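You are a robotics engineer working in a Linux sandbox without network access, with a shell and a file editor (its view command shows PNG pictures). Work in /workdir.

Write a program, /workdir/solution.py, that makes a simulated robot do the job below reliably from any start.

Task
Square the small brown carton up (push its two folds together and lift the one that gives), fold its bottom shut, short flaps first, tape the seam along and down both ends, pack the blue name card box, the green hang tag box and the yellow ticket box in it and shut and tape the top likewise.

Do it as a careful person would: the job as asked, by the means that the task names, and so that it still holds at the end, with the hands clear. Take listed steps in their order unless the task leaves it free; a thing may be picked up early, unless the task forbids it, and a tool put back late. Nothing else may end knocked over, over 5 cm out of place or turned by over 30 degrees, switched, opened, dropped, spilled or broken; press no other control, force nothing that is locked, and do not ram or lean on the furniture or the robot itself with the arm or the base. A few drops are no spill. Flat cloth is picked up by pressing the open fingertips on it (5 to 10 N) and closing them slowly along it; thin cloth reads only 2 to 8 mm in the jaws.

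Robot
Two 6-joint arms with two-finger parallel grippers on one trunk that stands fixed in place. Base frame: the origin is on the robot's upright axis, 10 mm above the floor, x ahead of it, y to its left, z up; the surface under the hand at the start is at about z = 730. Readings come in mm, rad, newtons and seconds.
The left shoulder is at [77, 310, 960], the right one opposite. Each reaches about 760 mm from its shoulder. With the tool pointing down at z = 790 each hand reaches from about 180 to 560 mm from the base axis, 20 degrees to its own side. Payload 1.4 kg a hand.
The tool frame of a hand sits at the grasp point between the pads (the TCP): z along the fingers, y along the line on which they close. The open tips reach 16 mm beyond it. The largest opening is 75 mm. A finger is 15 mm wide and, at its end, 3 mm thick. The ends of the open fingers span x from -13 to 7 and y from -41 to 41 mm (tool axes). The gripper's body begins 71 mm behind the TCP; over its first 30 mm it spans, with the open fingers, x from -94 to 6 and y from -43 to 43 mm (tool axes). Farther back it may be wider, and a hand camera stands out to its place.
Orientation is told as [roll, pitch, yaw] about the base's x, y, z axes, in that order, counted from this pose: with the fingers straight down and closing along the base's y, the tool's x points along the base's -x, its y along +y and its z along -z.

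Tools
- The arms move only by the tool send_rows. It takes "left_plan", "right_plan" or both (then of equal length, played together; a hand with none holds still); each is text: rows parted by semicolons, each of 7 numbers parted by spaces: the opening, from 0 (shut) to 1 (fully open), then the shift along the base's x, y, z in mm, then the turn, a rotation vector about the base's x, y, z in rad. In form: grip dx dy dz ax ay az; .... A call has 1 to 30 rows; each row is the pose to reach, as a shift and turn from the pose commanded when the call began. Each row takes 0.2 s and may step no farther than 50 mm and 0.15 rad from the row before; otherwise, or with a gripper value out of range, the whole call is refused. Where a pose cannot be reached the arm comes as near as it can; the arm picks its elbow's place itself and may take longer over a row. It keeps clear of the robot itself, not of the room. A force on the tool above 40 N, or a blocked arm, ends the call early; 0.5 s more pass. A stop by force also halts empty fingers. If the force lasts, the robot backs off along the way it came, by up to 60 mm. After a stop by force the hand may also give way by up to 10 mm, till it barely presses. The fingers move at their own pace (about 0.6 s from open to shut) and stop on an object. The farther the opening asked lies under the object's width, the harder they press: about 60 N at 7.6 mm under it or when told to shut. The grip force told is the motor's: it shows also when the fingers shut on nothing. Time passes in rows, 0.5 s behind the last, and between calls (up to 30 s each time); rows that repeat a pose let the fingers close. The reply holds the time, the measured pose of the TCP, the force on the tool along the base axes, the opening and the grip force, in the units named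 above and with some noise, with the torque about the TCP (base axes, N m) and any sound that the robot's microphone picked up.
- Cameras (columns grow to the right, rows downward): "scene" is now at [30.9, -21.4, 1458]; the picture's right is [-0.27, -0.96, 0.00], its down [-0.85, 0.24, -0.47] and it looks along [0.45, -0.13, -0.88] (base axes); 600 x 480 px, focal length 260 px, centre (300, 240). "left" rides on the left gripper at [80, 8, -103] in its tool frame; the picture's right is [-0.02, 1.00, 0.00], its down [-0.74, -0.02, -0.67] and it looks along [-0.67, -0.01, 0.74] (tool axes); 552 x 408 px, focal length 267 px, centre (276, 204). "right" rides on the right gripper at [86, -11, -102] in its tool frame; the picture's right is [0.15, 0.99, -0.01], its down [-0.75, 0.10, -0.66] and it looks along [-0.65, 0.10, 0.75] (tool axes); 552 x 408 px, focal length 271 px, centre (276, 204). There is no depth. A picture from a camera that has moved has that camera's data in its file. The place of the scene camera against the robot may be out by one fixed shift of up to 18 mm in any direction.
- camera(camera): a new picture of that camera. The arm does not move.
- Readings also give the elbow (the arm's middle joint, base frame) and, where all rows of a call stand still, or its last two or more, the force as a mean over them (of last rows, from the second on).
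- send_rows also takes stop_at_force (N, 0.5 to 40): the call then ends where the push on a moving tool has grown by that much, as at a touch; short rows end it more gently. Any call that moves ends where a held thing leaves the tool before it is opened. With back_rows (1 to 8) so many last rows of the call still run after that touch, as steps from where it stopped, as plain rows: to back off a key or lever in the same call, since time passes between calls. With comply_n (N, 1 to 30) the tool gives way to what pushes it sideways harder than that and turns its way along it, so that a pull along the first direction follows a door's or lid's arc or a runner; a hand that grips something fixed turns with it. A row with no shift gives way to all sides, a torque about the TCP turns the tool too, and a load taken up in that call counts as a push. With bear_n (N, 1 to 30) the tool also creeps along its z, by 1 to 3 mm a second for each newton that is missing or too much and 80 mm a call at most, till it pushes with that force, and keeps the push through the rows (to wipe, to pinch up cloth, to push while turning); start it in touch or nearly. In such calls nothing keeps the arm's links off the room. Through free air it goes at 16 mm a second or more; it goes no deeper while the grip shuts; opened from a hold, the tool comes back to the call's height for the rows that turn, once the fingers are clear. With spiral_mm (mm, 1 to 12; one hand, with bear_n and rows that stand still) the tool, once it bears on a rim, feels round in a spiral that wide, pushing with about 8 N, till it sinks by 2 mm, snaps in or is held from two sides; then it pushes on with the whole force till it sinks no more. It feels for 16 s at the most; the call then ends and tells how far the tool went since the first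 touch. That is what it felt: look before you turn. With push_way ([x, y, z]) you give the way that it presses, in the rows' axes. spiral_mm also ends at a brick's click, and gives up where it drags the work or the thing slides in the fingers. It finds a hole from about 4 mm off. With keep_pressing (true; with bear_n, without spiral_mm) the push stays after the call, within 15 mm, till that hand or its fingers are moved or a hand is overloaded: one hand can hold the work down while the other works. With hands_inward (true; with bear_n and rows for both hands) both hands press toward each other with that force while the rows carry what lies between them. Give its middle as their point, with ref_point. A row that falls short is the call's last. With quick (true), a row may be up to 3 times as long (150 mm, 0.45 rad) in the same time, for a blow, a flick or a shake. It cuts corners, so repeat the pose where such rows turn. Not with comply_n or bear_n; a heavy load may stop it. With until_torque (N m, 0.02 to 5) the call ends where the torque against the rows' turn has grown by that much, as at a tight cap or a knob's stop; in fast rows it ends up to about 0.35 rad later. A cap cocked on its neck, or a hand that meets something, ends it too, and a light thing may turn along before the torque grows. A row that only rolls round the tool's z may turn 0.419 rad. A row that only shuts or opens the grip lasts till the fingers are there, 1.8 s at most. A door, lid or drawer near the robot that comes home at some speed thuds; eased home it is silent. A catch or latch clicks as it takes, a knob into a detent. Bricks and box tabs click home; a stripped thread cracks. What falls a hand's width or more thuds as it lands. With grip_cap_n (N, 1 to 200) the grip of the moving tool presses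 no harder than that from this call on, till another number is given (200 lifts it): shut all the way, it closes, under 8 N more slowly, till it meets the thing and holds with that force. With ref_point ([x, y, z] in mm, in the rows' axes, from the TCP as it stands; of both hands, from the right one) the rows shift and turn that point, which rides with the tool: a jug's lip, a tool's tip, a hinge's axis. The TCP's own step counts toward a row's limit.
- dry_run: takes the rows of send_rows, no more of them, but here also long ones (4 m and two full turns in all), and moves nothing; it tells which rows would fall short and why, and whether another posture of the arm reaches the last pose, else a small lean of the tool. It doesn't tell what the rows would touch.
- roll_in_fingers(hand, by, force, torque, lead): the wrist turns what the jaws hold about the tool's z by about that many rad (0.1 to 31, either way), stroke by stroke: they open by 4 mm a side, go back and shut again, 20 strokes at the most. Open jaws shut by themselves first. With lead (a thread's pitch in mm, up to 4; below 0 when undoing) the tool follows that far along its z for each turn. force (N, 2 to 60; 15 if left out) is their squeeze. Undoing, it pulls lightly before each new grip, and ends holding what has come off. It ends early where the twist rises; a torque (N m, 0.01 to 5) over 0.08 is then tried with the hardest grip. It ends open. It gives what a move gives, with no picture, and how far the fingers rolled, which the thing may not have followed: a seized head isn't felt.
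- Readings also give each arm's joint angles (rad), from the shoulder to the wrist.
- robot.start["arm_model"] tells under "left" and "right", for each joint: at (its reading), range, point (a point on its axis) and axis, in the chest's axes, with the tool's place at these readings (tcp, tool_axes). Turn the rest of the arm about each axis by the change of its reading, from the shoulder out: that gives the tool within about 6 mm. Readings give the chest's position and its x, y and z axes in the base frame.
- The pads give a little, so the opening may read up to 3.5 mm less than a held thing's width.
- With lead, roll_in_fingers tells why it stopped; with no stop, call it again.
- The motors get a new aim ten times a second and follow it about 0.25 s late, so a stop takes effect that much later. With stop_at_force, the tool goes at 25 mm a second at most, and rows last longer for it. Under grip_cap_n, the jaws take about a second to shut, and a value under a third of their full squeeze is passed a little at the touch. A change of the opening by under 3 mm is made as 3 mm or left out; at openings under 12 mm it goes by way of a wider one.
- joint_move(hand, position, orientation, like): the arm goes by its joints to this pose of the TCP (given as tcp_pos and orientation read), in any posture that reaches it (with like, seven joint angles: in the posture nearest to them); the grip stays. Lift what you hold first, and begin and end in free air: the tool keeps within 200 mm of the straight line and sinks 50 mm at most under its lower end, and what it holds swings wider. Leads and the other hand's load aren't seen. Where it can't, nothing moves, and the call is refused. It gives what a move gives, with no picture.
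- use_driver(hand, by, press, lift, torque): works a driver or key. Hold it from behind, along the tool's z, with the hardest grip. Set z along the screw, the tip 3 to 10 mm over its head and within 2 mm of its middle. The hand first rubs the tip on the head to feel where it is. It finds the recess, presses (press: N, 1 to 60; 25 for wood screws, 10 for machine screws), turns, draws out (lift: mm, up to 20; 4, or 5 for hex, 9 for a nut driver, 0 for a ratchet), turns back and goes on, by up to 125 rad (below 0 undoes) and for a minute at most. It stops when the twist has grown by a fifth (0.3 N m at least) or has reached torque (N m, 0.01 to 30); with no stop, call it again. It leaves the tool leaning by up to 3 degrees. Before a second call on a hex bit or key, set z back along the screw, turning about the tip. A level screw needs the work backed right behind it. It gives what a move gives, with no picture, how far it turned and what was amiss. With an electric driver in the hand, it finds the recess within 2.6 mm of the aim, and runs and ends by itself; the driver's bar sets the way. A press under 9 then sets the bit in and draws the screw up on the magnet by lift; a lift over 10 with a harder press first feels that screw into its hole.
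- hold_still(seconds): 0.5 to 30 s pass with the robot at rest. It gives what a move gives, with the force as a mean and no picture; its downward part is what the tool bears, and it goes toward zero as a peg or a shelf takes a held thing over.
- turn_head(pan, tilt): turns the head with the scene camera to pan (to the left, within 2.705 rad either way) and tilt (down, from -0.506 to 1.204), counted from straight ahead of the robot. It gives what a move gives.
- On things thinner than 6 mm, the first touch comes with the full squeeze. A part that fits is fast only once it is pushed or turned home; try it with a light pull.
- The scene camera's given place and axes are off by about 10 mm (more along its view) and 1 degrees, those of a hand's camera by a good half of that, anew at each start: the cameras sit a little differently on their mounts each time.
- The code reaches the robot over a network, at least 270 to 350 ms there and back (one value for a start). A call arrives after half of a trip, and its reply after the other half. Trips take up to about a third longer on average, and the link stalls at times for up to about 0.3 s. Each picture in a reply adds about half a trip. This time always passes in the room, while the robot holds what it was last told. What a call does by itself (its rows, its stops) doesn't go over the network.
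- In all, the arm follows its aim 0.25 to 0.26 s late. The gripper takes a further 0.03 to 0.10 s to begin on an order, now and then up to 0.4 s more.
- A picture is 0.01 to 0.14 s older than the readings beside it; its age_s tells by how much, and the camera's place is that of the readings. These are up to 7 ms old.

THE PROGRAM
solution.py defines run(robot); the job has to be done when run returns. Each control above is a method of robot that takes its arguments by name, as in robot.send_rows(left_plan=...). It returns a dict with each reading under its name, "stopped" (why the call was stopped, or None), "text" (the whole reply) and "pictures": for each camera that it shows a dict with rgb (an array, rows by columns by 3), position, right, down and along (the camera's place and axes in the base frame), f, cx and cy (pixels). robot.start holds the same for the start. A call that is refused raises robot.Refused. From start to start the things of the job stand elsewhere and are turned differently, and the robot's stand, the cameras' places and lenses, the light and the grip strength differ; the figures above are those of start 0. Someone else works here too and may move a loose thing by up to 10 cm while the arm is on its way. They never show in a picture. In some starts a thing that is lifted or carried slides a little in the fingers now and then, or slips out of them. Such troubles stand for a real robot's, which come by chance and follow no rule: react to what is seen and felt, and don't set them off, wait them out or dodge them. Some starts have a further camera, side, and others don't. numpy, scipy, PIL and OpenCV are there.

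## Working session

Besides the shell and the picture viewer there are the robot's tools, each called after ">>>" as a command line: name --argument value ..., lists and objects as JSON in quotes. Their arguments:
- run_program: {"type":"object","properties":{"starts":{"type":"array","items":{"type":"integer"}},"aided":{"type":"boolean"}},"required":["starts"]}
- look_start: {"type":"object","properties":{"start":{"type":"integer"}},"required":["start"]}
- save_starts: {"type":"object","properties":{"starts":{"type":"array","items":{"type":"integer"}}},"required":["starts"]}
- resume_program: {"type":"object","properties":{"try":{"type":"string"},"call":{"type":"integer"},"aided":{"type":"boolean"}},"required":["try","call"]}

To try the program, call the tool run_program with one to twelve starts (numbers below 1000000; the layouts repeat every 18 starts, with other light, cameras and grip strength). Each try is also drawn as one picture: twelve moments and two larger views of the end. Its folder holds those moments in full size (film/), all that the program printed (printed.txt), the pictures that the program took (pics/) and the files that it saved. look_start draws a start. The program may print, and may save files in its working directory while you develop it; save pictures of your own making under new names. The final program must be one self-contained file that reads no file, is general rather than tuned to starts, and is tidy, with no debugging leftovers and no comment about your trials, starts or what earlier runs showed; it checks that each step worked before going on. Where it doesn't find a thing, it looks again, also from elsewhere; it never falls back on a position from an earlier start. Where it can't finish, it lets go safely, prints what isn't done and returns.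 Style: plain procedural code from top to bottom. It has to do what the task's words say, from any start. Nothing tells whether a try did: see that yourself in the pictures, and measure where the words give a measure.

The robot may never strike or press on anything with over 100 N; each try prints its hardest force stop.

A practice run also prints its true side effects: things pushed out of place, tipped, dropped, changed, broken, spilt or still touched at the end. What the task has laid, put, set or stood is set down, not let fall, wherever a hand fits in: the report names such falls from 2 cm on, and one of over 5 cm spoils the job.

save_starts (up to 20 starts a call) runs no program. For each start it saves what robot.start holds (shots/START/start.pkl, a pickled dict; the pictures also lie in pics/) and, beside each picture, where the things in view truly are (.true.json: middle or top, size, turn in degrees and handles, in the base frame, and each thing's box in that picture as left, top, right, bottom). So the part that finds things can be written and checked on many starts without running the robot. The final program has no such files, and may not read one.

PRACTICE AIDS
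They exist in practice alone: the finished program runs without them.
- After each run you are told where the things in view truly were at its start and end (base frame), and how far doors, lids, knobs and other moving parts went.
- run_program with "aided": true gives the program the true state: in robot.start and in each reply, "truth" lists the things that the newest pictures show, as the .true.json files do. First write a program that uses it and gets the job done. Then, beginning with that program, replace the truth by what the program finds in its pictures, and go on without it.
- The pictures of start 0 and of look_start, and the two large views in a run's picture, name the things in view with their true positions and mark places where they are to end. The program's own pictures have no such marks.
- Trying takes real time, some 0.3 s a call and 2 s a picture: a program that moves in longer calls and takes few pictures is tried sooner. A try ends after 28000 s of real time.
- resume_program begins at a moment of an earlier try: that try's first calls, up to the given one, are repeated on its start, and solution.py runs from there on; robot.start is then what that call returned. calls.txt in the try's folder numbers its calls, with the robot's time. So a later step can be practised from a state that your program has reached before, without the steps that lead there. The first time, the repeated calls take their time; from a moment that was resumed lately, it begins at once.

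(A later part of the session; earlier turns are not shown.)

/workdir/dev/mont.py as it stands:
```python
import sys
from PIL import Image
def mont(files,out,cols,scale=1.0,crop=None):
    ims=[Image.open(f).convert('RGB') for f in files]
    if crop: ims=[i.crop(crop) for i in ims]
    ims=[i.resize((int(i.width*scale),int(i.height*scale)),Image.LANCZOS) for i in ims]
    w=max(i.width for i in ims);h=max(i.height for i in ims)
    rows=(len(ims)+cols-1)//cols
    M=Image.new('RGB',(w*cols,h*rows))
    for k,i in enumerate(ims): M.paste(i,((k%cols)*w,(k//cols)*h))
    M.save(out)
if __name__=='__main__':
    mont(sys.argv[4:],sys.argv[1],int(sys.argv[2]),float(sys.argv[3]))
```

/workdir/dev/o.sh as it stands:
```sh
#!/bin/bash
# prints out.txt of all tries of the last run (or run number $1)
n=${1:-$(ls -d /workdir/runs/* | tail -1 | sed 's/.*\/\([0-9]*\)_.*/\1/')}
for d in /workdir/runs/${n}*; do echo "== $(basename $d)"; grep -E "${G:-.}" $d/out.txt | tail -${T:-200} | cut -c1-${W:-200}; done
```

```bash
cd /workdir && cat src/f_square.py src/d_survey.py
```

```text
# ---------------------------------------------------------------- squaring the carton up

def leaning(inward, tilt, pitch=0):
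    """Fingers that close along a level direction and lean that way by tilt, and away from the robot by pitch."""
    ahead = cross(Z, inward) * np.sign(-inward[1])
    down = np.sin(pitch * DEG) * ahead - np.cos(pitch * DEG) * Z
    return tool_axes(np.sin(tilt * DEG) * inward + np.cos(tilt * DEG) * down, -ahead)


def floor_area(place, yaw, x0, x1, y0, y1):
    R = turn(yaw * Z)
    return block(np.r_[place[:2], S.table + 30] + R @ [(x0 + x1) / 2, (y0 + y1) / 2, 0], R, [x1 - x0, y1 - y0, 60])


def rim(solid):
    """Points round a solid's foot."""
    loop = corners(solid)[[0, 2, 6, 4, 0]] + 10 * Z
    return np.vstack([np.linspace(a, b, 10) for a, b in zip(loop, loop[1:])])


def room_round(solid):
    points = rim(solid)
    return min(distances(points, part).min() for part in S.things["leaflet"] + S.things["tape gun"])


def choose_work_place():
    """Where the carton is to stand: on the table, facing the robot, in reach of both arms and clear of all else."""
    def cost(place):
        yaw = bearing(place) - np.pi / 2
        room = [inland(rim(floor_area(place, yaw, -115, 115, -75, 75))).min() - 25, inland(place) - 100,
                room_round(floor_area(place, yaw, -115, 255, -116, 116)) - 30,
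                room_round(floor_area(place, yaw, 250, 340, -30, 100)) - 15]
        return np.linalg.norm((place - [420, -70, 0]) * [1, 0.6, 0]) - 5 * np.minimum(room, 0).sum()

    place = min((np.array([x, y, 0.0]) for x in range(380, 531, 10) for y in range(-120, 41, 10)), key=cost)
    S.work = Record(place=place, yaw=bearing(place) - np.pi / 2)


def sliding_way(carton):
    """The flat carton's poses on its way to the work place."""
    end = S.work.place + WIDTH / 2 * heading(S.work.yaw)
    swing = wrap(S.work.yaw - carton.yaw)
    shifts = sorted((np.array([x, y, 0.0]) for x in range(-120, 61, 15) for y in range(-60, 151, 15)), key=np.linalg.norm)
    way = []
    for part in np.linspace(0, 1, 2 + int(abs(swing) / (12 * DEG)))[1:-1]:
        place, yaw = carton.place + part * (end - carton.place), carton.yaw + part * swing
        free = (shift for shift in shifts if room_round(floor_area(place + shift, yaw, -182, 182, -116, 116)) > 25)
        way.append((place + next(free, NONE), yaw))
    return way + [(end, carton.yaw + swing)]


def make_room():
    choose_work_place()
    S.folding = Record(place=np.array([418.0, 20, 0]), yaw=-np.pi / 2)
    S.taping = [choose_taping_place(height) for height in SEAM_HEIGHT]
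    lasting = [floor_area(spot.place, 0, -135, 135, -135, 140) for spot in (S.folding, *S.taping)]
    S.zone = [*lasting, floor_area(S.work.place, S.work.yaw, -275, 300, -140, 140),
              *(floor_area(place, yaw, -195, 195, -130, 130) for place, yaw in sliding_way(S.carton))]
    clear_boxes()
    S.zone = lasting


def slide_flat_carton():
    """Slides the flat carton to the work place under two fingertips."""
    for stroke in range(9):
        carton = locate_carton([S.carton])
        way = [(carton.place, carton.yaw)] + sliding_way(carton)[:5]
        if len(way) == 2 and np.linalg.norm(way[1][0] - carton.place) < 18 and abs(way[1][1] - carton.yaw) < 6 * DEG:
            return
        swing = way[-1][1] - carton.yaw
        paths = {}
        for hand in HANDS:
            spots = np.array([place + (S.table + 9) * Z - SIDE[hand] * 92 * heading(S.work.yaw + yaw - carton.yaw - swing / 2)
                              for place, yaw in way])
            drags = [NONE] + [3 * unit(step + 1e-6) for step in np.diff(spots, axis=0)]
            paths[hand] = easiest(hand, ([aim(spot, leaning(SIDE[hand] * heading(S.work.yaw), 20, pitch), push=drag - 5 * Z)
                                          for spot, drag in zip(spots, drags)] for pitch in (0, 15, -15, 30, 45)), "carton")
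        travel(**{hand: changed(path[0], 50 * Z, push=NONE) for hand, path in paths.items()})
        move(10, **{hand: [changed(path[0], push=NONE), path[0]] for hand, path in paths.items()})
        move(7, **{hand: path[1:] for hand, path in paths.items()})
        move(12, **{hand: [changed(path[-1], up * Z, push=NONE) for up in (0, 50)] for hand, path in paths.items()})
    raise Failed("the flat carton does not slide to the work place")


def raise_fold(carton, height, overbend):
    """The left fingertips stop the left fold; the right ones push the other toward it, lift it and take it over."""
    u, start = heading(carton.yaw), carton.shear / DEG
    hinge = carton.place + (LENGTH - WIDTH * np.cos(carton.shear)) / 2 * u + S.table * Z
    lower_finger = TIP + [0, -12, 0]

    def fold(angle):
        return hinge + (WIDTH + 1) * (np.cos(angle * DEG) * u + np.sin(angle * DEG) * Z) + (height - 5) * Z

    def pusher(angle, pitch):
        return aim(fold(angle), leaning(-u, np.interp(angle, [0, 45, 90, 130], [38, 48, 42, 36]), pitch), 24,
                   point=lower_finger)

    pitch = max((0, 8, 16, 24), key=lambda p: min(0.15, reach_margin("right", [pusher(a, p) for a in (0, 45, 90, 135)])))
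    stop = easiest("left", ([aim(hinge - (LENGTH + 14) * u, leaning(u, 38, p))] for p in (0, 8, 16, 24)), "carton")[0]
    ready = changed(pusher(start, pitch), 16 * u)
    travel(left=changed(stop, 40 * Z - 10 * u), right=changed(ready, 35 * Z + 10 * u))
    move(8, left=changed(stop, 8 * Z), right=changed(ready, 4 * Z))
    settle(*HANDS, within=2)
    move(4, left=[changed(stop, -2 * Z), changed(stop, -2 * Z, push=-8 * Z)])
    stop = changed(stop, place=where("left"))
    if start < 5:
        down = changed(ready, -(height + 2) * Z)
        move(4, right=[down, changed(down, push=-3 * Z)])
        hinge[2] = where("right", lower_finger)[2]
        ready = changed(pusher(start, pitch), 16 * u)
    move(4, right=ready)
    settle("right", within=1.2)
    hinge += u * ((stop.place - hinge) @ u + LENGTH + 4)
    move(3, right=changed(pusher(start, pitch), -8 * u))

    def squeeze(angle, force, down=0):
        line = unit(fold(angle) - stop.place)
        return changed(stop, push=force * line * [1, 1, 0] - 8 * Z), changed(pusher(angle, pitch), push=-force * line - down * Z)

    def go(*stages):
        left, right = zip(*(squeeze(*stage) for stage in stages))
        move(5, left=list(left), right=list(right))

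    def need(angle):
        return np.interp(angle, [6, 12, 25, 40, 55, 70, 85], [26, 22, 15, 10, 7, 5, 4])

    if start < 5:
        go((2, 8), (4.5, 16), (6, 24), (7.5, 26))
    go((max(start, 10), need(start) / 1.1),
       *[(a, need(a), np.interp(a, [60, 85], [0, 5])) for a in (15, 25, 40, 55, 70, 85) if a > start])
    move(10, left=[stop, changed(stop, 15 * Z - 20 * u), changed(stop, 120 * Z - 120 * u)])
    move(7, right=[squeeze(a, 1, 6)[1] for a in np.linspace(95, overbend, 5)])
    move(7, right=[squeeze(a, 0, down)[1] for a, down in ((115, 3), (100, 1), (88, 0))]
         + [changed(pusher(88, pitch), 40 * u + 30 * Z)])
    return hinge - LENGTH / 2 * u


def square_up():
    overbend = 135
    for height in (6.5, 8.5, 5, 7.5, 10, 6):
        carton = S.carton
        front = raise_fold(carton, height, overbend) * [1, 1, 0]
        guesses = [carton_with(carton, shear=shear, place=front + WIDTH / 2 * np.cos(shear) * heading(carton.yaw))
                   for shear in np.array([88, 2, 20, 40, 60, 110]) * DEG]
        keep_carton(guesses[0])
        shear = locate_carton(guesses, shear=0.2).shear / DEG
        if shear > 74:
            return
    raise Failed("the carton does not stay square")

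# ---------------------------------------------------------------- looking round

def turn_head(pan=-0.15):
    S.now = S.robot.turn_head(pan=pan, tilt=1.05)


def survey():
    """Finds the table and the flat carton, and calibrates arms and cameras on the carton."""
    learn_cameras()
    S.table, S.gun_moved = 740.0, False
    S.things = {"leaflet": [block([720, -200, 870], np.eye(3), [200, 900, 270])]}
    park(*HANDS)
    turn_head()
    views = [look("scene")]
    find_table(views[0])
    carton = right_way_round(views, refit_carton(views, find_flat_carton(views[0]), radii=(8, 5, 3, 2))[0])
    keep_carton(carton)
    for hand in HANDS:
        for goal in viewpoints(hand, carton.place + S.table * Z, 7):
            travel(**{hand: goal})
            views.append(look(hand))
        park(hand)
    calibrate(views, carton)
    for hand in HANDS:
        S.arm[hand].goal = aim(where(hand), true_pose(hand)[1], OPEN)
    find_table(look("scene"))
    look_round("tape gun", *BOX_COLOURS)


def keep_gun(values):
    S.gun = values
    place, R = gun_lying(values)
    S.things["tape gun"] = [gun_parts(place, R)[0], block(place + R @ [25, 9, 0], R, [130, 106, 58]),
                       block(place + R @ [115, -32, 0], R, [80, 64, 58])]


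def measure(view, name, rough):
    """Fits a box or the gun to the view, notes where it is, and tells whether it is there."""
    radii = (8, 5, 3, 2) if view.name in HANDS else (4, 3, 2)
    values, share = (refit_box if name in BOX_COLOURS else refit_gun)([view], rough, radii)
    if share > 0.3 and name in BOX_COLOURS:
        S.things[name] = [box_at(values)]
    elif share > 0.3:
        keep_gun(values)
    return share > 0.3


def note(view, name):
    rough = spot_box(view, name) if name in BOX_COLOURS else spot_gun(view)
    return rough is not None and measure(view, name, rough)


def hand_for(name):
    return "left" if name in BOX_COLOURS else "right"


def note_from_near(name, target, count):
    hand = hand_for(name)
    ranges = (200, 260) if name in BOX_COLOURS else (250, 310)
    for goal in (viewpoints(hand, target, count, ranges, 52 * DEG) or viewpoints(hand, target, count))[::-SIDE[hand]]:
        travel(**{hand: goal})
        if note(look(hand), name):
            return True
    return False


def search(name):
    """Looks for a thing with the head turned to either side, then with a hand's camera."""
    for pan in (0.4, -0.7):
        turn_head(pan)
        view = look("scene")
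        turn_head()
        if note(view, name):
            return
    if not any(note_from_near(name, np.array([x, y * SIDE[hand_for(name)], S.table]), 1)
               for x, y in ((330, 420), (560, 380), (560, 120), (330, 150))):
        raise Failed(f"the {name} is not found")


def look_round(*names):
    park(*HANDS)
    view = look("scene")
    for name in [name for name in names if not note(view, name)]:
        search(name)


def look_over(name):
    """Measures a box or the gun from nearby, with a hand's camera."""
    if name not in S.things or not note_from_near(name, S.things[name][0].middle, 3):
        look_round(name)
        note_from_near(name, S.things[name][0].middle, 3)
    return S.things[name][0]


def still_there(name):
    """Tells whether the hand over a box or the gun sees it where it was."""
    known = S.things[name][0]
    rough = np.r_[known.middle[:2], bearing(known.R[:, 0])] if name in BOX_COLOURS else S.gun
    return measure(look(hand_for(name)), name, rough) and np.linalg.norm(S.things[name][0].middle - known.middle) < 8


def locate_carton(guesses, **freedom):
    """With the arms out of the way, finds which of the guesses the carton is like, and where it is."""
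    park(*HANDS)
    view = look("scene")
    spread = leeway(**freedom)
    rough = [drawn_to_card(view, carton_with(guess, yaw=guess.yaw + change * DEG), spread)
             for guess in guesses for change in (0, -25, 25)]
    carton, share, _ = max(((*refit_carton([view], carton, spread), covered) for carton, covered in rough),
                           key=lambda found: (2 + found[1]) * (found[2] - 2 * tape_mismatch(view, found[0])))
    if share < 0.3:
        raise Failed("the carton is not as it should be")
    keep_carton(carton)
    return carton


def inspect_carton(hand):
    """Measures the carton more closely, with a hand's camera."""
    views = []
    for goal in viewpoints(hand, S.carton.place + (S.table + 100) * Z, 3, (270, 320), 50 * DEG):
        travel(**{hand: goal})
        views.append(look(hand))
    keep_carton(refit_carton(views, S.carton, leeway(0.05, 0.03), (10, 6, 4, 3, 2))[0])
    return views
```

```bash
cd /workdir && cat src/b_room.py
```

```text
# ---------------------------------------------------------------- keeping clear

# Balls (x, y, z, radius) that cover one finger, less half the opening in y, and the gripper's body.
FINGER = np.array([[0, 1, 12, 4], [-4, 3, -5, 10], [-14, 6, -30, 18], [-12, 12, -56, 20], [-45, 8, -52, 20],
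                   [-78, 6, -60, 16]], float)
GRIPPER = np.array([[-16, 22, -84, 23], [-16, -22, -84, 23], [-72, 22, -84, 23], [-72, -22, -84, 23],
                    [-44, 0, -115, 32], [-44, 0, -150, 32], [-44, 0, -185, 33]], float)


def balls(hand, q, opening):
    """The arm as balls, from the two fingertips back to the shoulder."""
    p, R, at, axes = chain(hand, q)
    one = FINGER + [0, opening / 2, 0, 0]
    lens = S.camera[hand].place
    stalk = [np.r_[lens + part * ([-15, 0, -130] - lens), r] for part, r in ((0, 18), (0.3, 10), (0.55, 10), (0.8, 10))]
    tool = np.vstack([np.stack([one, one * [1, -1, 1, 1]], 1).reshape(-1, 4), GRIPPER, stalk])
    forearm = at[2] + 60 * turn(-(np.pi / 2 - FOREARM_BEND) * axes[1]) @ unit(at[3] - at[2])
    arm = [np.r_[at[4] + 55 * axes[4], 38], np.r_[(at[3] + at[4]) / 2 + 30 * axes[4], 35], np.r_[at[2], 55],
           np.r_[forearm, 52], np.r_[at[3], 44]]
    arm += [np.r_[place, 38] for place in np.linspace(forearm, at[3], 7)[1:-1]]
    arm += [np.r_[place, 42] for place in np.linspace(at[1], at[2], 6)]
    arm += [np.r_[at[0], 58], np.r_[at[0] - 60 * Z, 55]]
    return np.vstack([np.c_[p + tool[:, :3] @ R.T, tool[:, 3]], arm]) + np.r_[S.arm[hand].shift, 0]


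def block(middle, R, size):
    return Record(middle=np.asarray(middle, float), R=R, half=np.asarray(size, float) / 2)


def distances(points, solid):
    d = np.abs((points - solid.middle) @ solid.R) - solid.half
    return np.linalg.norm(np.maximum(d, 0), axis=-1) + np.minimum(d.max(-1), 0)


def gap_to(shape, solids):
    return min([(distances(shape[:, :3], solid) - shape[:, 3]).min() for solid in solids], default=1000)


def gap_between(a, b):
    return (np.linalg.norm(a[:, None, :3] - b[:, :3], axis=2) - a[:, None, 3] - b[:, 3]).min()


def other(hand):
    return HANDS[hand == "left"]


def shape_at(hand, goal):
    return balls(hand, posture(hand, goal), goal.opening)


def laden(hand, q, opening):
    """What the hand carries and the arm, as balls."""
    (p, R), carried = chain(hand, q)[:2], S.arm[hand].carried
    return np.vstack([np.c_[p + S.arm[hand].shift + carried[:, :3] @ R.T, carried[:, 3]], balls(hand, q, opening)])


def laden_at(hand, goal=None):
    goal = goal or S.arm[hand].goal
    return laden(hand, posture(hand, goal), goal.opening)


def clearance(hand, q, opening, solids, other_arm):
    shape = laden(hand, q, opening)
    return min((shape[:, 2] - shape[:, 3]).min() - S.table, gap_to(shape[:-8], solids), gap_between(shape, other_arm),
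               gap_between(shape[:-16], shape[-8:]))


def obstacles(*but):
    trunk = [block([0, 0, 856], np.eye(3), [372, 1030, 44]), block([0, 0, 1180], np.eye(3), [60, 60, 660])]
    return trunk + [solid for name, solids in S.things.items() if name not in but for solid in solids]


def goal_at(hand, q, opening):
    p, R = chain(hand, q)[:2]
    return aim(p + S.arm[hand].shift + R @ TIP, R, opening)


def strained(hand, goal):
    """The pose that is commanded for a goal's push."""
    q = posture(hand, goal)
    return goal_at(hand, q + torques(chain(hand, q), goal.push, goal.place) / STIFFNESS, goal.opening)


def route(hand, goal, wanted=25):
    """Postures by way of which the arm swings to the goal clear of everything known."""
    a, b = posture(hand, S.arm[hand].goal), posture(hand, goal)
    solids, other_arm = obstacles(), laden_at(other(hand))
    at_ends = [clearance(hand, q, goal.opening, solids, other_arm) for q in (a, b)]

    def lack(stops, worst):
        found = 0
        for q0, q1 in zip(stops, stops[1:]):
            for q in np.linspace(q0, q1, 2 + int(np.abs((q1 - q0) * [12, 12, 10, 7, 6, 5]).max()))[1:]:
                need = min(wanted, *(gap - 3 + 40 * np.abs(q - end).max() for gap, end in zip(at_ends, (a, b))))
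                found = max(found, need - clearance(hand, q, goal.opening, solids, other_arm))
                if found >= worst:
                    return found
        return found

    best, least = [], lack([a, b], 1000)
    chance = np.random.default_rng(0)
    for attempt in range(150):
        if least <= 0:
            break
        raised = np.array([0, -0.25, -0.1, 0, 0, 0]) * chance.uniform(0.3, 1.8)
        vias = [np.clip(a + part * (b - a) + raised + chance.normal(0, 0.05 + attempt / 300, 6), LOW + 0.15, HIGH - 0.15)
                for part in ([0.5] if attempt % 2 == 0 else [0.15, 0.85])]
        found = lack([a, *vias, b], least)
        if found < least:
            best, least = vias, found
    if least > wanted:
        raise Failed(f"the {hand} arm finds no free way")
    return [goal_at(hand, q, goal.opening) for q in best] + [goal]


def shy_away(hand):
    """Moves the arm a little, to where it has more room."""
    goal, solids, other_arm = S.arm[hand].goal, obstacles(), laden_at(other(hand))
    q = posture(hand, goal)
    freer = best_by_trial(lambda trial: clearance(hand, trial, goal.opening, solids, other_arm + [0, 0, 0, 25]),
                          np.maximum(q - 0.12, LOW + 0.05), np.minimum(q + 0.12, HIGH - 0.05), 40)
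    move(15, by_joints=True, **{hand: goal_at(hand, freer, goal.opening)})


def travel(step=36, **goals):
    """Swings the hands to their goals, one after the other."""
    for hand, goal in goals.items():
        if reach_margin(hand, [goal]) < -4 * DEG:
            raise Failed(f"the {hand} arm does not reach where it has to")
        for attempt in range(4):
            if not move(step, by_joints=True, **{hand: route(hand, goal, 25 + 8 * attempt)}):
                shy_away(hand)
            elif S.arm[hand].unsure and attempt < 3 or miss(hand) > 25:
                relax(hand)
            else:
                break
        else:
            raise Failed(f"the {hand} arm is held up on its way")


def parked(hand):
    return goal_at(hand, np.array([0.75 * SIDE[hand], -0.2, 1.75, 1.2, 0, 0]), S.arm[hand].goal.opening)


def park(*hands):
    travel(**{hand: parked(hand) for hand in hands if np.linalg.norm(where(hand) - parked(hand).place) > 25})


# ---------------------------------------------------------------- cameras

def picture_axes(picture):
    u, _, v = np.linalg.svd(np.column_stack([picture["right"], picture["down"], picture["along"]]))
    return u @ v


def learn_cameras():
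    """Where each hand camera is said to sit on its tool. Each camera has an error, found by calibration."""
    S.camera = {"scene": Record(error=np.zeros(6))}
    for hand in HANDS:
        picture, (p, R) = S.now["pictures"][hand], read_pose(hand)
        S.camera[hand] = Record(place=R.T @ (picture["position"] - p), axes=R.T @ picture_axes(picture),
                                error=np.zeros(6))


def look(name):
    picture = S.robot.camera(camera=name)["pictures"][name]
    view = Record(name=name, rgb=np.asarray(picture["rgb"], np.float32), f=picture["f"],
                  centre=np.array([picture["cx"], picture["cy"]]) - 0.5,
                  told=(np.array(picture["position"], float), picture_axes(picture)),
                  joints=read_joints(name) if name in HANDS else None,
                  arms=[balls(h, read_joints(h) + S.arm[h].offset, S.now[h + "_width"]) for h in HANDS])
    return located(view)


def located(view):
    """Gives the view its camera's place and axes by the present calibration."""
    camera = S.camera[view.name]
    if view.name in HANDS:
        p, R = true_pose(view.name, view.joints)
        place, axes = p + R @ camera.place, R @ camera.axes
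    else:
        place, axes = view.told
    view.place, view.axes = place + axes @ camera.error[:3], axes @ turn(camera.error[3:])
    return view


def project(view, points):
    d = (points - view.place) @ view.axes
    return view.centre + view.f * d[..., :2] / np.maximum(d[..., 2:], 1)


def sample(image, pixels):
    """Values of an image at a 2-D array of pixel positions."""
    return cv2.remap(image, np.ascontiguousarray(pixels, np.float32), None, cv2.INTER_LINEAR,
                     borderMode=cv2.BORDER_REPLICATE)


def viewpoints(hand, target, count, distances_=(270, 340), least_slope=42 * DEG):
    """Goals, as unlike each other as may be, from which the hand's camera looks down on the target."""
    sight = unit([-0.38, 0, 0.92])
    azimuth = bearing(target - [60, 300 * SIDE[hand], 0])
    solids, other_arm = obstacles(), laden_at(other(hand))
    found = []
    for pitch in np.arange(25, 120, 15) * DEG:
        for lean in np.arange(-60, 61, 20) * DEG:
            for roll in np.arange(-100, 101, 25) * DEG:
                R = chain(hand, [azimuth, 0, np.pi / 2, pitch, lean, roll])[1]
                for distance in distances_ if (R @ sight)[2] < -np.sin(least_slope) else ():
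                    q = posture(hand, aim(target - distance * R @ sight, R, point=S.camera[hand].place))
                    if joint_margin(q) > 0.12 and clearance(hand, q, OPEN, solids, other_arm) > 45:
                        found.append(q)
    if not found:
        return []
    found = np.array(found)
    chosen = [found[np.argmin(np.linalg.norm(found - found.mean(0), axis=1))]]
    while len(chosen) < min(count, len(found)):
        apart = np.linalg.norm((found[:, None] - chosen) * [1, 1, 1, 1, 1.3, 0.6], axis=2).min(1)
        chosen.append(found[apart.argmax()])
    return [goal_at(hand, q, OPEN) for q in sorted(chosen, key=lambda q: q[5] + 0.5 * q[4])]


def ease(hand, goals, solids):
    """How freely the arm passes through these goals: the less of its joints' margin (degrees) and its room (mm)."""
    worst = reach_margin(hand, goals) / DEG
    for goal in goals if worst > 0 else ():
        shape = shape_at(hand, goal)
        worst = min(worst, gap_to(shape[:-8], solids), (shape[6:, 2] - shape[6:, 3]).min() - S.table)
    return worst


def easiest(hand, plans, *touched):
    """The first plan, a list of goals, that the arm follows with ease; failing that, the least cramped one."""
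    solids = obstacles(*touched)
    return max(plans, key=lambda goals: min(15, ease(hand, goals, solids)))


def best_by_trial(score, low, high, tries=150):
    """Values within the bounds that score well."""
    chance, found = np.random.default_rng(0), []
    for values in sorted(chance.uniform(low, high, (tries, len(low))), key=score)[-3:]:
        best = score(values)
        for size in np.linspace(0.12, 0.01, tries):
            trial = np.clip(values + chance.normal(0, size * np.subtract(high, low)), low, high)
            best, values = max((best, values), (score(trial), trial), key=lambda pair: pair[0])
        found.append(values)
    return max(found, key=score)
```

```bash
cd /workdir && dev/o.sh 077; cat dev/ed.py; cat dev/full.py; cat dev/show.sh; ls runs | tail -15
```

```text
== 077_start57
CARRY_CARTON 115
## 119 [298 -51 914][1 0 -2][-3 3 2] w74.9 C[440 -61 740] y-97 t0 sh=82
## 122 [341 -57 894][-0 -0 -1][2 -2 -0] w74.9 C[440 -61 740] y-97 t0 sh=82
## 125 [341 -57 908][-2 -1 -4][2 -1 -1] w35.9 C[440 -61 746] y-97 t3 sh=82
## 128 [341 -57 908][-1 -0 -4][1 -1 -0] w39.8 C[441 -61 741] y-97 t1 sh=82
## 131 [301 -17 928][0 1 -5][-3 3 1] w39.8 C[394 -34 750] y-105 t5 sh=82
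FAILED 134 Failed('the carton is not as it should be') locate_carton:1141<carry_carton:1491<main:2292<run:2212
## 137 crash  C[220 -47 811] y-90 t38 sh=81
import os
os.chdir('/workdir')
def P(f): return f if '/' in f else [os.path.join('src',x) for x in os.listdir('src') if x.startswith(f+'_')][0]
def sub(f,a,b,n=1):
    f=P(f); s=open(f).read(); assert s.count(a)>=1,(f,a); assert n==0 or s.count(a)==1,('many',f,a); open(f,'w').write(s.replace(a,b))
def cut(f,a,b,new=''):
    f=P(f); s=open(f).read(); i=s.index(a); j=s.index(b,i+1) if b else len(s); open(f,'w').write(s[:i]+new+s[j:])
def fn(f,name,new):
    """replace a whole top-level function"""
    import re
    f=P(f); s=open(f).read(); i=s.index('\ndef %s('%name)+1; m=re.search(r'\n\n\n',s[i:]); j=i+m.start()+1 if m else len(s)
    open(f,'w').write(s[:i]+new.strip('\n')+'\n'+s[j:] if new else s[:i]+s[j+2:])
def main(robot): steps()
#!/bin/bash
# usage: show.sh cols scale [glob] [skip] ; montage of the last run's pictures -> dev/m1.png
d=${RUN:-$(ls -d /workdir/runs/* | tail -1)}
python3 -c "
import sys,glob; sys.path.insert(0,'/workdir/dev')
from mont import mont
import os; os.system('rm -f /workdir/dev/m1.png'); mont(sorted(glob.glob('$d/pics/${3:-*}.png'))[${4:-3:}],'/workdir/dev/m1.png',$1,$2,${CROP:-(50,40,550,380)})"
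071_start39
072_start39
073_start39
074_start39
075_start39
076_start54
076_start55
076_start56
076_start57
076_start58
076_start59
076_start60
076_start61
076_start62
077_start57
```

```bash
cd /workdir && cat src/h_fold.py
```

```text
# ---------------------------------------------------------------- folding the flaps

CREASE = 380.0  # N mm that fold a long flap
HOLDING_FORCE = 19


def upper_end():
    return BOTTOM if S.carton.stance[2, 2] > 0 else TOP


def on_flap(k, angle, radius):
    """The place on an upper flap's outer face at this distance from its hinge, and the way that shuts it."""
    wall = panels(S.carton)[3 * k]
    inward, c, s = wall.R[:, 1], np.cos(angle * DEG), np.sin(angle * DEG)
    hinge, way = wall.middle + wall.half[2] * Z + BOARD / 2 * inward, c * inward - s * Z
    return hinge + radius * (c * Z + s * inward) - BOARD * way, way


def set_flaps(ks, angle):
    keep_carton(with_flaps(S.carton, upper_end(), ks, angle))


def pad_on_flap(k, angle, radius, R, opening, face):
    """The fingers astride an upper flap, one pad bending it from its outer (1) or inner (-1) face."""
    place, way = on_flap(k, angle, radius)
    finger = -face * np.sign(R[:, 1] @ on_flap(k, 0, 0)[1])
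    force = min(1, abs(angle) / 15) * CREASE * (WIDTH / LENGTH if k % 2 else 1) / radius
    return aim(place + BOARD * (face < 0) * way, R, opening, face * force * way, TIP + finger * opening / 2 * Y)


def come_astride(paths):
    ready = {hand: changed(path[0], -8 * unit(path[1].push)) for hand, path in paths.items()}
    travel(**{hand: changed(ready[hand], 45 * Z) for hand in HANDS})
    settle(*HANDS, within=3)
    move(10, **ready)


def push_through(paths, most=12):
    """Takes the hands through their goals in step; a hand that lags pushes harder. Tells whether they got through."""
    extra = dict.fromkeys(paths, 0.0)
    for stage in zip(*paths.values()):
        stage = dict(zip(paths, stage))
        for attempt in range(5):
            move(6, **{hand: changed(goal, push=goal.push + extra[hand] * unit(goal.push)) for hand, goal in stage.items()})
            lags = {hand: (goal.place - where(hand, goal.point)) @ unit(goal.push) for hand, goal in stage.items()}
            for hand, lag in lags.items():
                force = np.linalg.norm(stage[hand].push)
                extra[hand] = np.clip(extra[hand] + 0.13 * lag, -force, most - force)
            if max(lags.values()) < 5:
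                break
        if max(lags.values()) > 14:
            return False
    return True


def back_off(*hands, up=60):
    """The hands stop pushing and rise from where they are."""
    here = {hand: changed(S.arm[hand].goal, place=where(hand, S.arm[hand].goal.point), push=NONE) for hand in hands}
    move(12, **{hand: [goal, changed(goal, up * Z)] for hand, goal in here.items()})


def spread_long_flaps():
    """A long flap that leans inward stands in the short ones' way. Both hands bend the long flaps a little outward."""
    leftward = heading(wrap(S.carton.yaw - np.pi / 2, np.pi) + np.pi / 2)
    paths = {hand: [pad_on_flap(k, angle, 52, tool_axes(-Z - 0.7 * SIDE[hand] * leftward, SIDE[hand] * leftward), 40, -1)
                    for angle in (0, -10, -18, -25)] for hand, k in zip(HANDS, (facing(X), facing(-X)))}
    come_astride({hand: [changed(path[0], -12 * unit(path[1].push)), path[1]] for hand, path in paths.items()})
    push_through({hand: path[1:] for hand, path in paths.items()})
    move(10, **{hand: [path[0], changed(path[0], 50 * Z)] for hand, path in paths.items()})


def push_short_flaps():
    """Both hands fold the short flaps at once, and far past level, as the card springs back."""
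    keep_carton(carton_with(S.carton, shear=np.pi / 2))
    u, ks = heading(wrap(S.carton.yaw + np.pi / 2, np.pi) - np.pi / 2), [facing(Y), facing(-Y)]

    def pushing(hand, k, angle):
        radius, tilt = np.interp(angle, [90, 165], [50, 46]), np.interp(angle, [110, 165], [18, 6])
        return pad_on_flap(k, angle, radius, leaning(SIDE[hand] * u, tilt, 20), np.interp(angle, [90, 120], [28, 12]), 1)

    paths = {hand: [pushing(hand, k, angle) for angle in range(0, 166, 15)] for hand, k in zip(HANDS, ks)}
    come_astride(paths)
    if not push_through({hand: path[1:-1] for hand, path in paths.items()}):
        back_off(*HANDS, up=110)
        return False
    move(6, **{hand: path[-1] for hand, path in paths.items()})
    move(10, **{hand: [changed(goal, push=NONE) for goal in paths[hand][:5:-1]]
                + [changed(paths[hand][6], 85 * Z - SIDE[hand] * 50 * u, push=NONE)] for hand in HANDS})
    set_flaps(ks, 88)
    return True


def fold_short_flaps():
    for attempt in range(3):
        bring_carton(S.folding, S.carton.stance)
        folded = push_short_flaps()
        locate_carton([S.carton], shear=0.04)
        if folded:
            return
        spread_long_flaps()
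        locate_carton([S.carton], shear=0.04)
    raise Failed("the short flaps do not fold")


def flap_angle(k):
    return S.carton.flaps[upper_end(), k] / DEG


def bend_long_flap(k):
    """The left fingers pinch a long flap and bend it halfway. They bear down on the carton, or it would tip."""
    inward, ahead = on_flap(k, 0, 0)[1], heading(wrap(S.carton.yaw, np.pi))

    def holding(slant, angle, radius=49, opening=0, down=0, aside=0):
        place, way = on_flap(k, angle, radius)
        out = np.cos(angle * DEG) * Z + np.sin(angle * DEG) * inward
        return aim(place + BOARD / 2 * way, tool_axes(np.sin(slant * DEG) * ahead - np.cos(slant * DEG) * out, -ahead),
                   opening, aside * inward - down * Z)

    stages = [(0, 100, 40), (0,), (0, 49, 0, 8, 1), (16, 49, 0, 10, 2.5), (32, 49, 0, 10, 2.5), (47, 49, 0, 10, 2.5),
              (28, 49, 0, 4, 1), (24,), (24, 100, 30)]
    over, grip, *path, away = easiest("left", ([holding(s, *stage) for stage in stages] for s in (30, 38, 45)), "carton")
    travel(left=over)
    settle("left", within=3)
    move(10, left=changed(grip, opening=over.opening))
    move(options=dict(grip_cap_n=FLAP_GRIP), left=[grip] * 6)
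    if holds_flap("left") and move(10, left=path):
        set_flaps([k], 24)
    open_fingers("left", away.opening)
    move(12, left=away)
    locate_carton([S.carton], shear=0.03)


def pressing(place, inward, push=NONE):
    """The open fingers side by side on a long flap."""
    return aim(place, tool_axes(inward - 0.78 * Z, -Z), 60, push, TIP + 3 * X)


def press_long_flaps():
    """Both hands press the bent long flaps shut, each against the other."""
    paths = {hand: [] for hand in HANDS}
    for hand, angle in product(HANDS, (15, 26, 40, 52, 65, 78, 90)):
        k = facing(SIDE[hand] * Y)
        radius = np.interp(angle, [26, 90], [57, 49])
        place, way = on_flap(k, angle, radius)
        push = (angle > 30) * (CREASE / radius * way + 1.5 * unit(on_flap(k, angle, 0)[0] - place) * (angle < 60))
        paths[hand].append(pressing(place, on_flap(k, 0, 0)[1], push))
    travel(**{hand: changed(path[0], -25 * path[0].R[:, 2]) for hand, path in paths.items()})
    move(10, **{hand: path[0] for hand, path in paths.items()})
    settle(*HANDS, within=3)
    move(6, **{hand: path[1] for hand, path in paths.items()})
    push_through({hand: path[2:] for hand, path in paths.items()})
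    move(10, **{hand: [changed(S.arm[hand].goal, push=NONE), changed(path[3], push=NONE), path[0]]
                for hand, path in paths.items()})
    guesses = [with_flaps(S.carton, upper_end(), [0, 2], np.array(pair)) for pair in product((49, 24, 0), repeat=2)]
    keep_carton(guesses[0])
    locate_carton(guesses, shear=0.03)


def crease_long_flaps():
    """Folds the long flaps shut. They spring back about halfway."""
    for attempt in range(8):
        bring_carton(S.taping[upper_end()], S.carton.stance, 2.2 if attempt else 1)
        k = min(facing(-Y), facing(Y), key=flap_angle)
        if flap_angle(k) > 40:
            return
        if flap_angle(k) > 20:
            press_long_flaps()
        else:
            bend_long_flap(k)
    raise Failed("the long flaps do not fold")


def fork(middle, yaw, swivel, span, force):
    """The left fingertips on either side of the seam, the hand leaning back from the far end."""
    lean = heading(yaw - swivel)
    return aim(middle - 35 * heading(yaw), tool_axes(lean - 1.2 * Z, -lean), min(OPEN, span / np.cos(swivel)), -force * Z)


def hold_long_flaps():
    """The left fingers, one on each long flap, press both shut and stay there."""
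    k, yaw = facing(Y), wrap(S.carton.yaw, np.pi)
    across, path = heading(yaw + np.pi / 2), []
    for angle in (45, 55, 65, 75, 83, 90):
        place = on_flap(k, angle, 51)[0]
        aside = (place - S.carton.place) @ across
        path.append(fork(place - aside * across, yaw, S.taping[upper_end()].swivel, 2 * aside,
                         np.interp(angle, [45, 65, 90], [0.1, 11, 16])))
    travel(left=changed(path[0], 45 * Z, push=NONE))
    settle("left", within=2)
    if not push_through({"left": path}, most=22):
        raise Failed("the long flaps do not shut")
    move(left=changed(path[-1], place=where("left"), push=-HOLDING_FORCE * Z))
    set_flaps([k, facing(-Y)], 90)
```

```bash
cd /workdir && cat runs/076_start60/out.txt | cut -c1-220
```

```text
STEP 0 finding the things call 0 t 0.0 cpu 0
CAL 0.54 table 745.5 [2 -4 2 12 -10 -10][3 2 3] [-3 0 1 5 17 2][2 -3 5]
STEP 1 making room call 37 t 83.0 cpu 9
T [394 40] [5 5]
T [445 110] [-6 20]
  meas 40 l green ok 0.90 [283 114] 147 off [-7 0] -1 t0
  meas 42 l green ok 0.84 [287 114] 148 off [-3 -0] 0 t0
TAKE 48 green True 55.0
NOTE 50 move_box<clear_boxes ['stopped in row 4 (left hand): the held thing left the tool; '] [-1 29 112 48 1 1]
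  meas 56 l yellow ok 0.91 [606 114] 1 off [-4 -2] 0 t0
  meas 58 l yellow ok 0.91 [606 117] 1 off [-4 1] 0 t0
TAKE 65 yellow True 55.2
  meas 73 l blue ok 0.86 [446 45] 99 off [-6 -1] -0 t0
  meas 75 l blue ok 0.74 [448 46] 99 off [-4 -0] 0 t0
TAKE 82 blue True 55.9
STEP 2 laying the flat carton ready call 87 t 210.3 cpu 20
SEE 88 LYING [357 -218] yaw -83 sh 2 0.68  | C[353 -149 744] y-83 t0 sh=2
SEE 96 LYING [407 -136] yaw -98 sh 2 0.72  | C[422 -67 744] y-97 t0 sh=2
STEP 3 squaring the carton up call 96 t 239.7 cpu 20
RAISE_FOLD 96
NOTE 111 raise_fold<square_up ['stopped in row 12 (left hand): the force on the tool passed its limit at 40 N ; '] [-19 56 83 31 -38 -12] [-17 39 104 46 46 -13]
SEE 118 LYING [432 79] yaw -99 sh 184 0.64  | C[449 149 744] y-99 t0
STEP 4 standing it bottom up call 118 t 301.4 cpu 22
CARRY_CARTON 118
NOTE 119 travel<carry_carton ["right hand out of reach, : row 29 (row 29: the arm would meet the robot's body; short by 18.0 mm and 0.035 rad)"] [72 60 81 2 -59 -31]
NOTE 121 travel<carry_carton ["right hand out of reach, : row 5 (row 5: the arm would meet the robot's body; short by 18.0 mm and 0.035 rad)"] [73 60 78 0 -65 -32]
NOTE 123 travel<carry_carton ["right hand out of reach, : row 5 (row 5: the arm would meet the robot's body; short by 30.0 mm and 0.105 rad)"] [75 60 77 -3 -64 -30]
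NOTE 125 travel<carry_carton ["right hand out of reach, : row 5 (row 5: the arm would meet the robot's body; short by 12.0 mm and 0.035 rad)"] [74 60 75 -4 -68 -32]
FAILED 126 Failed('the right arm is held up on its way') travel:458<carry_carton:1478<bring_carton:1531<stand_up:2112<steps:2202<main:2287<run:2212
## 129 crash  C[439 152 744] y-103 t0 sh=2
```

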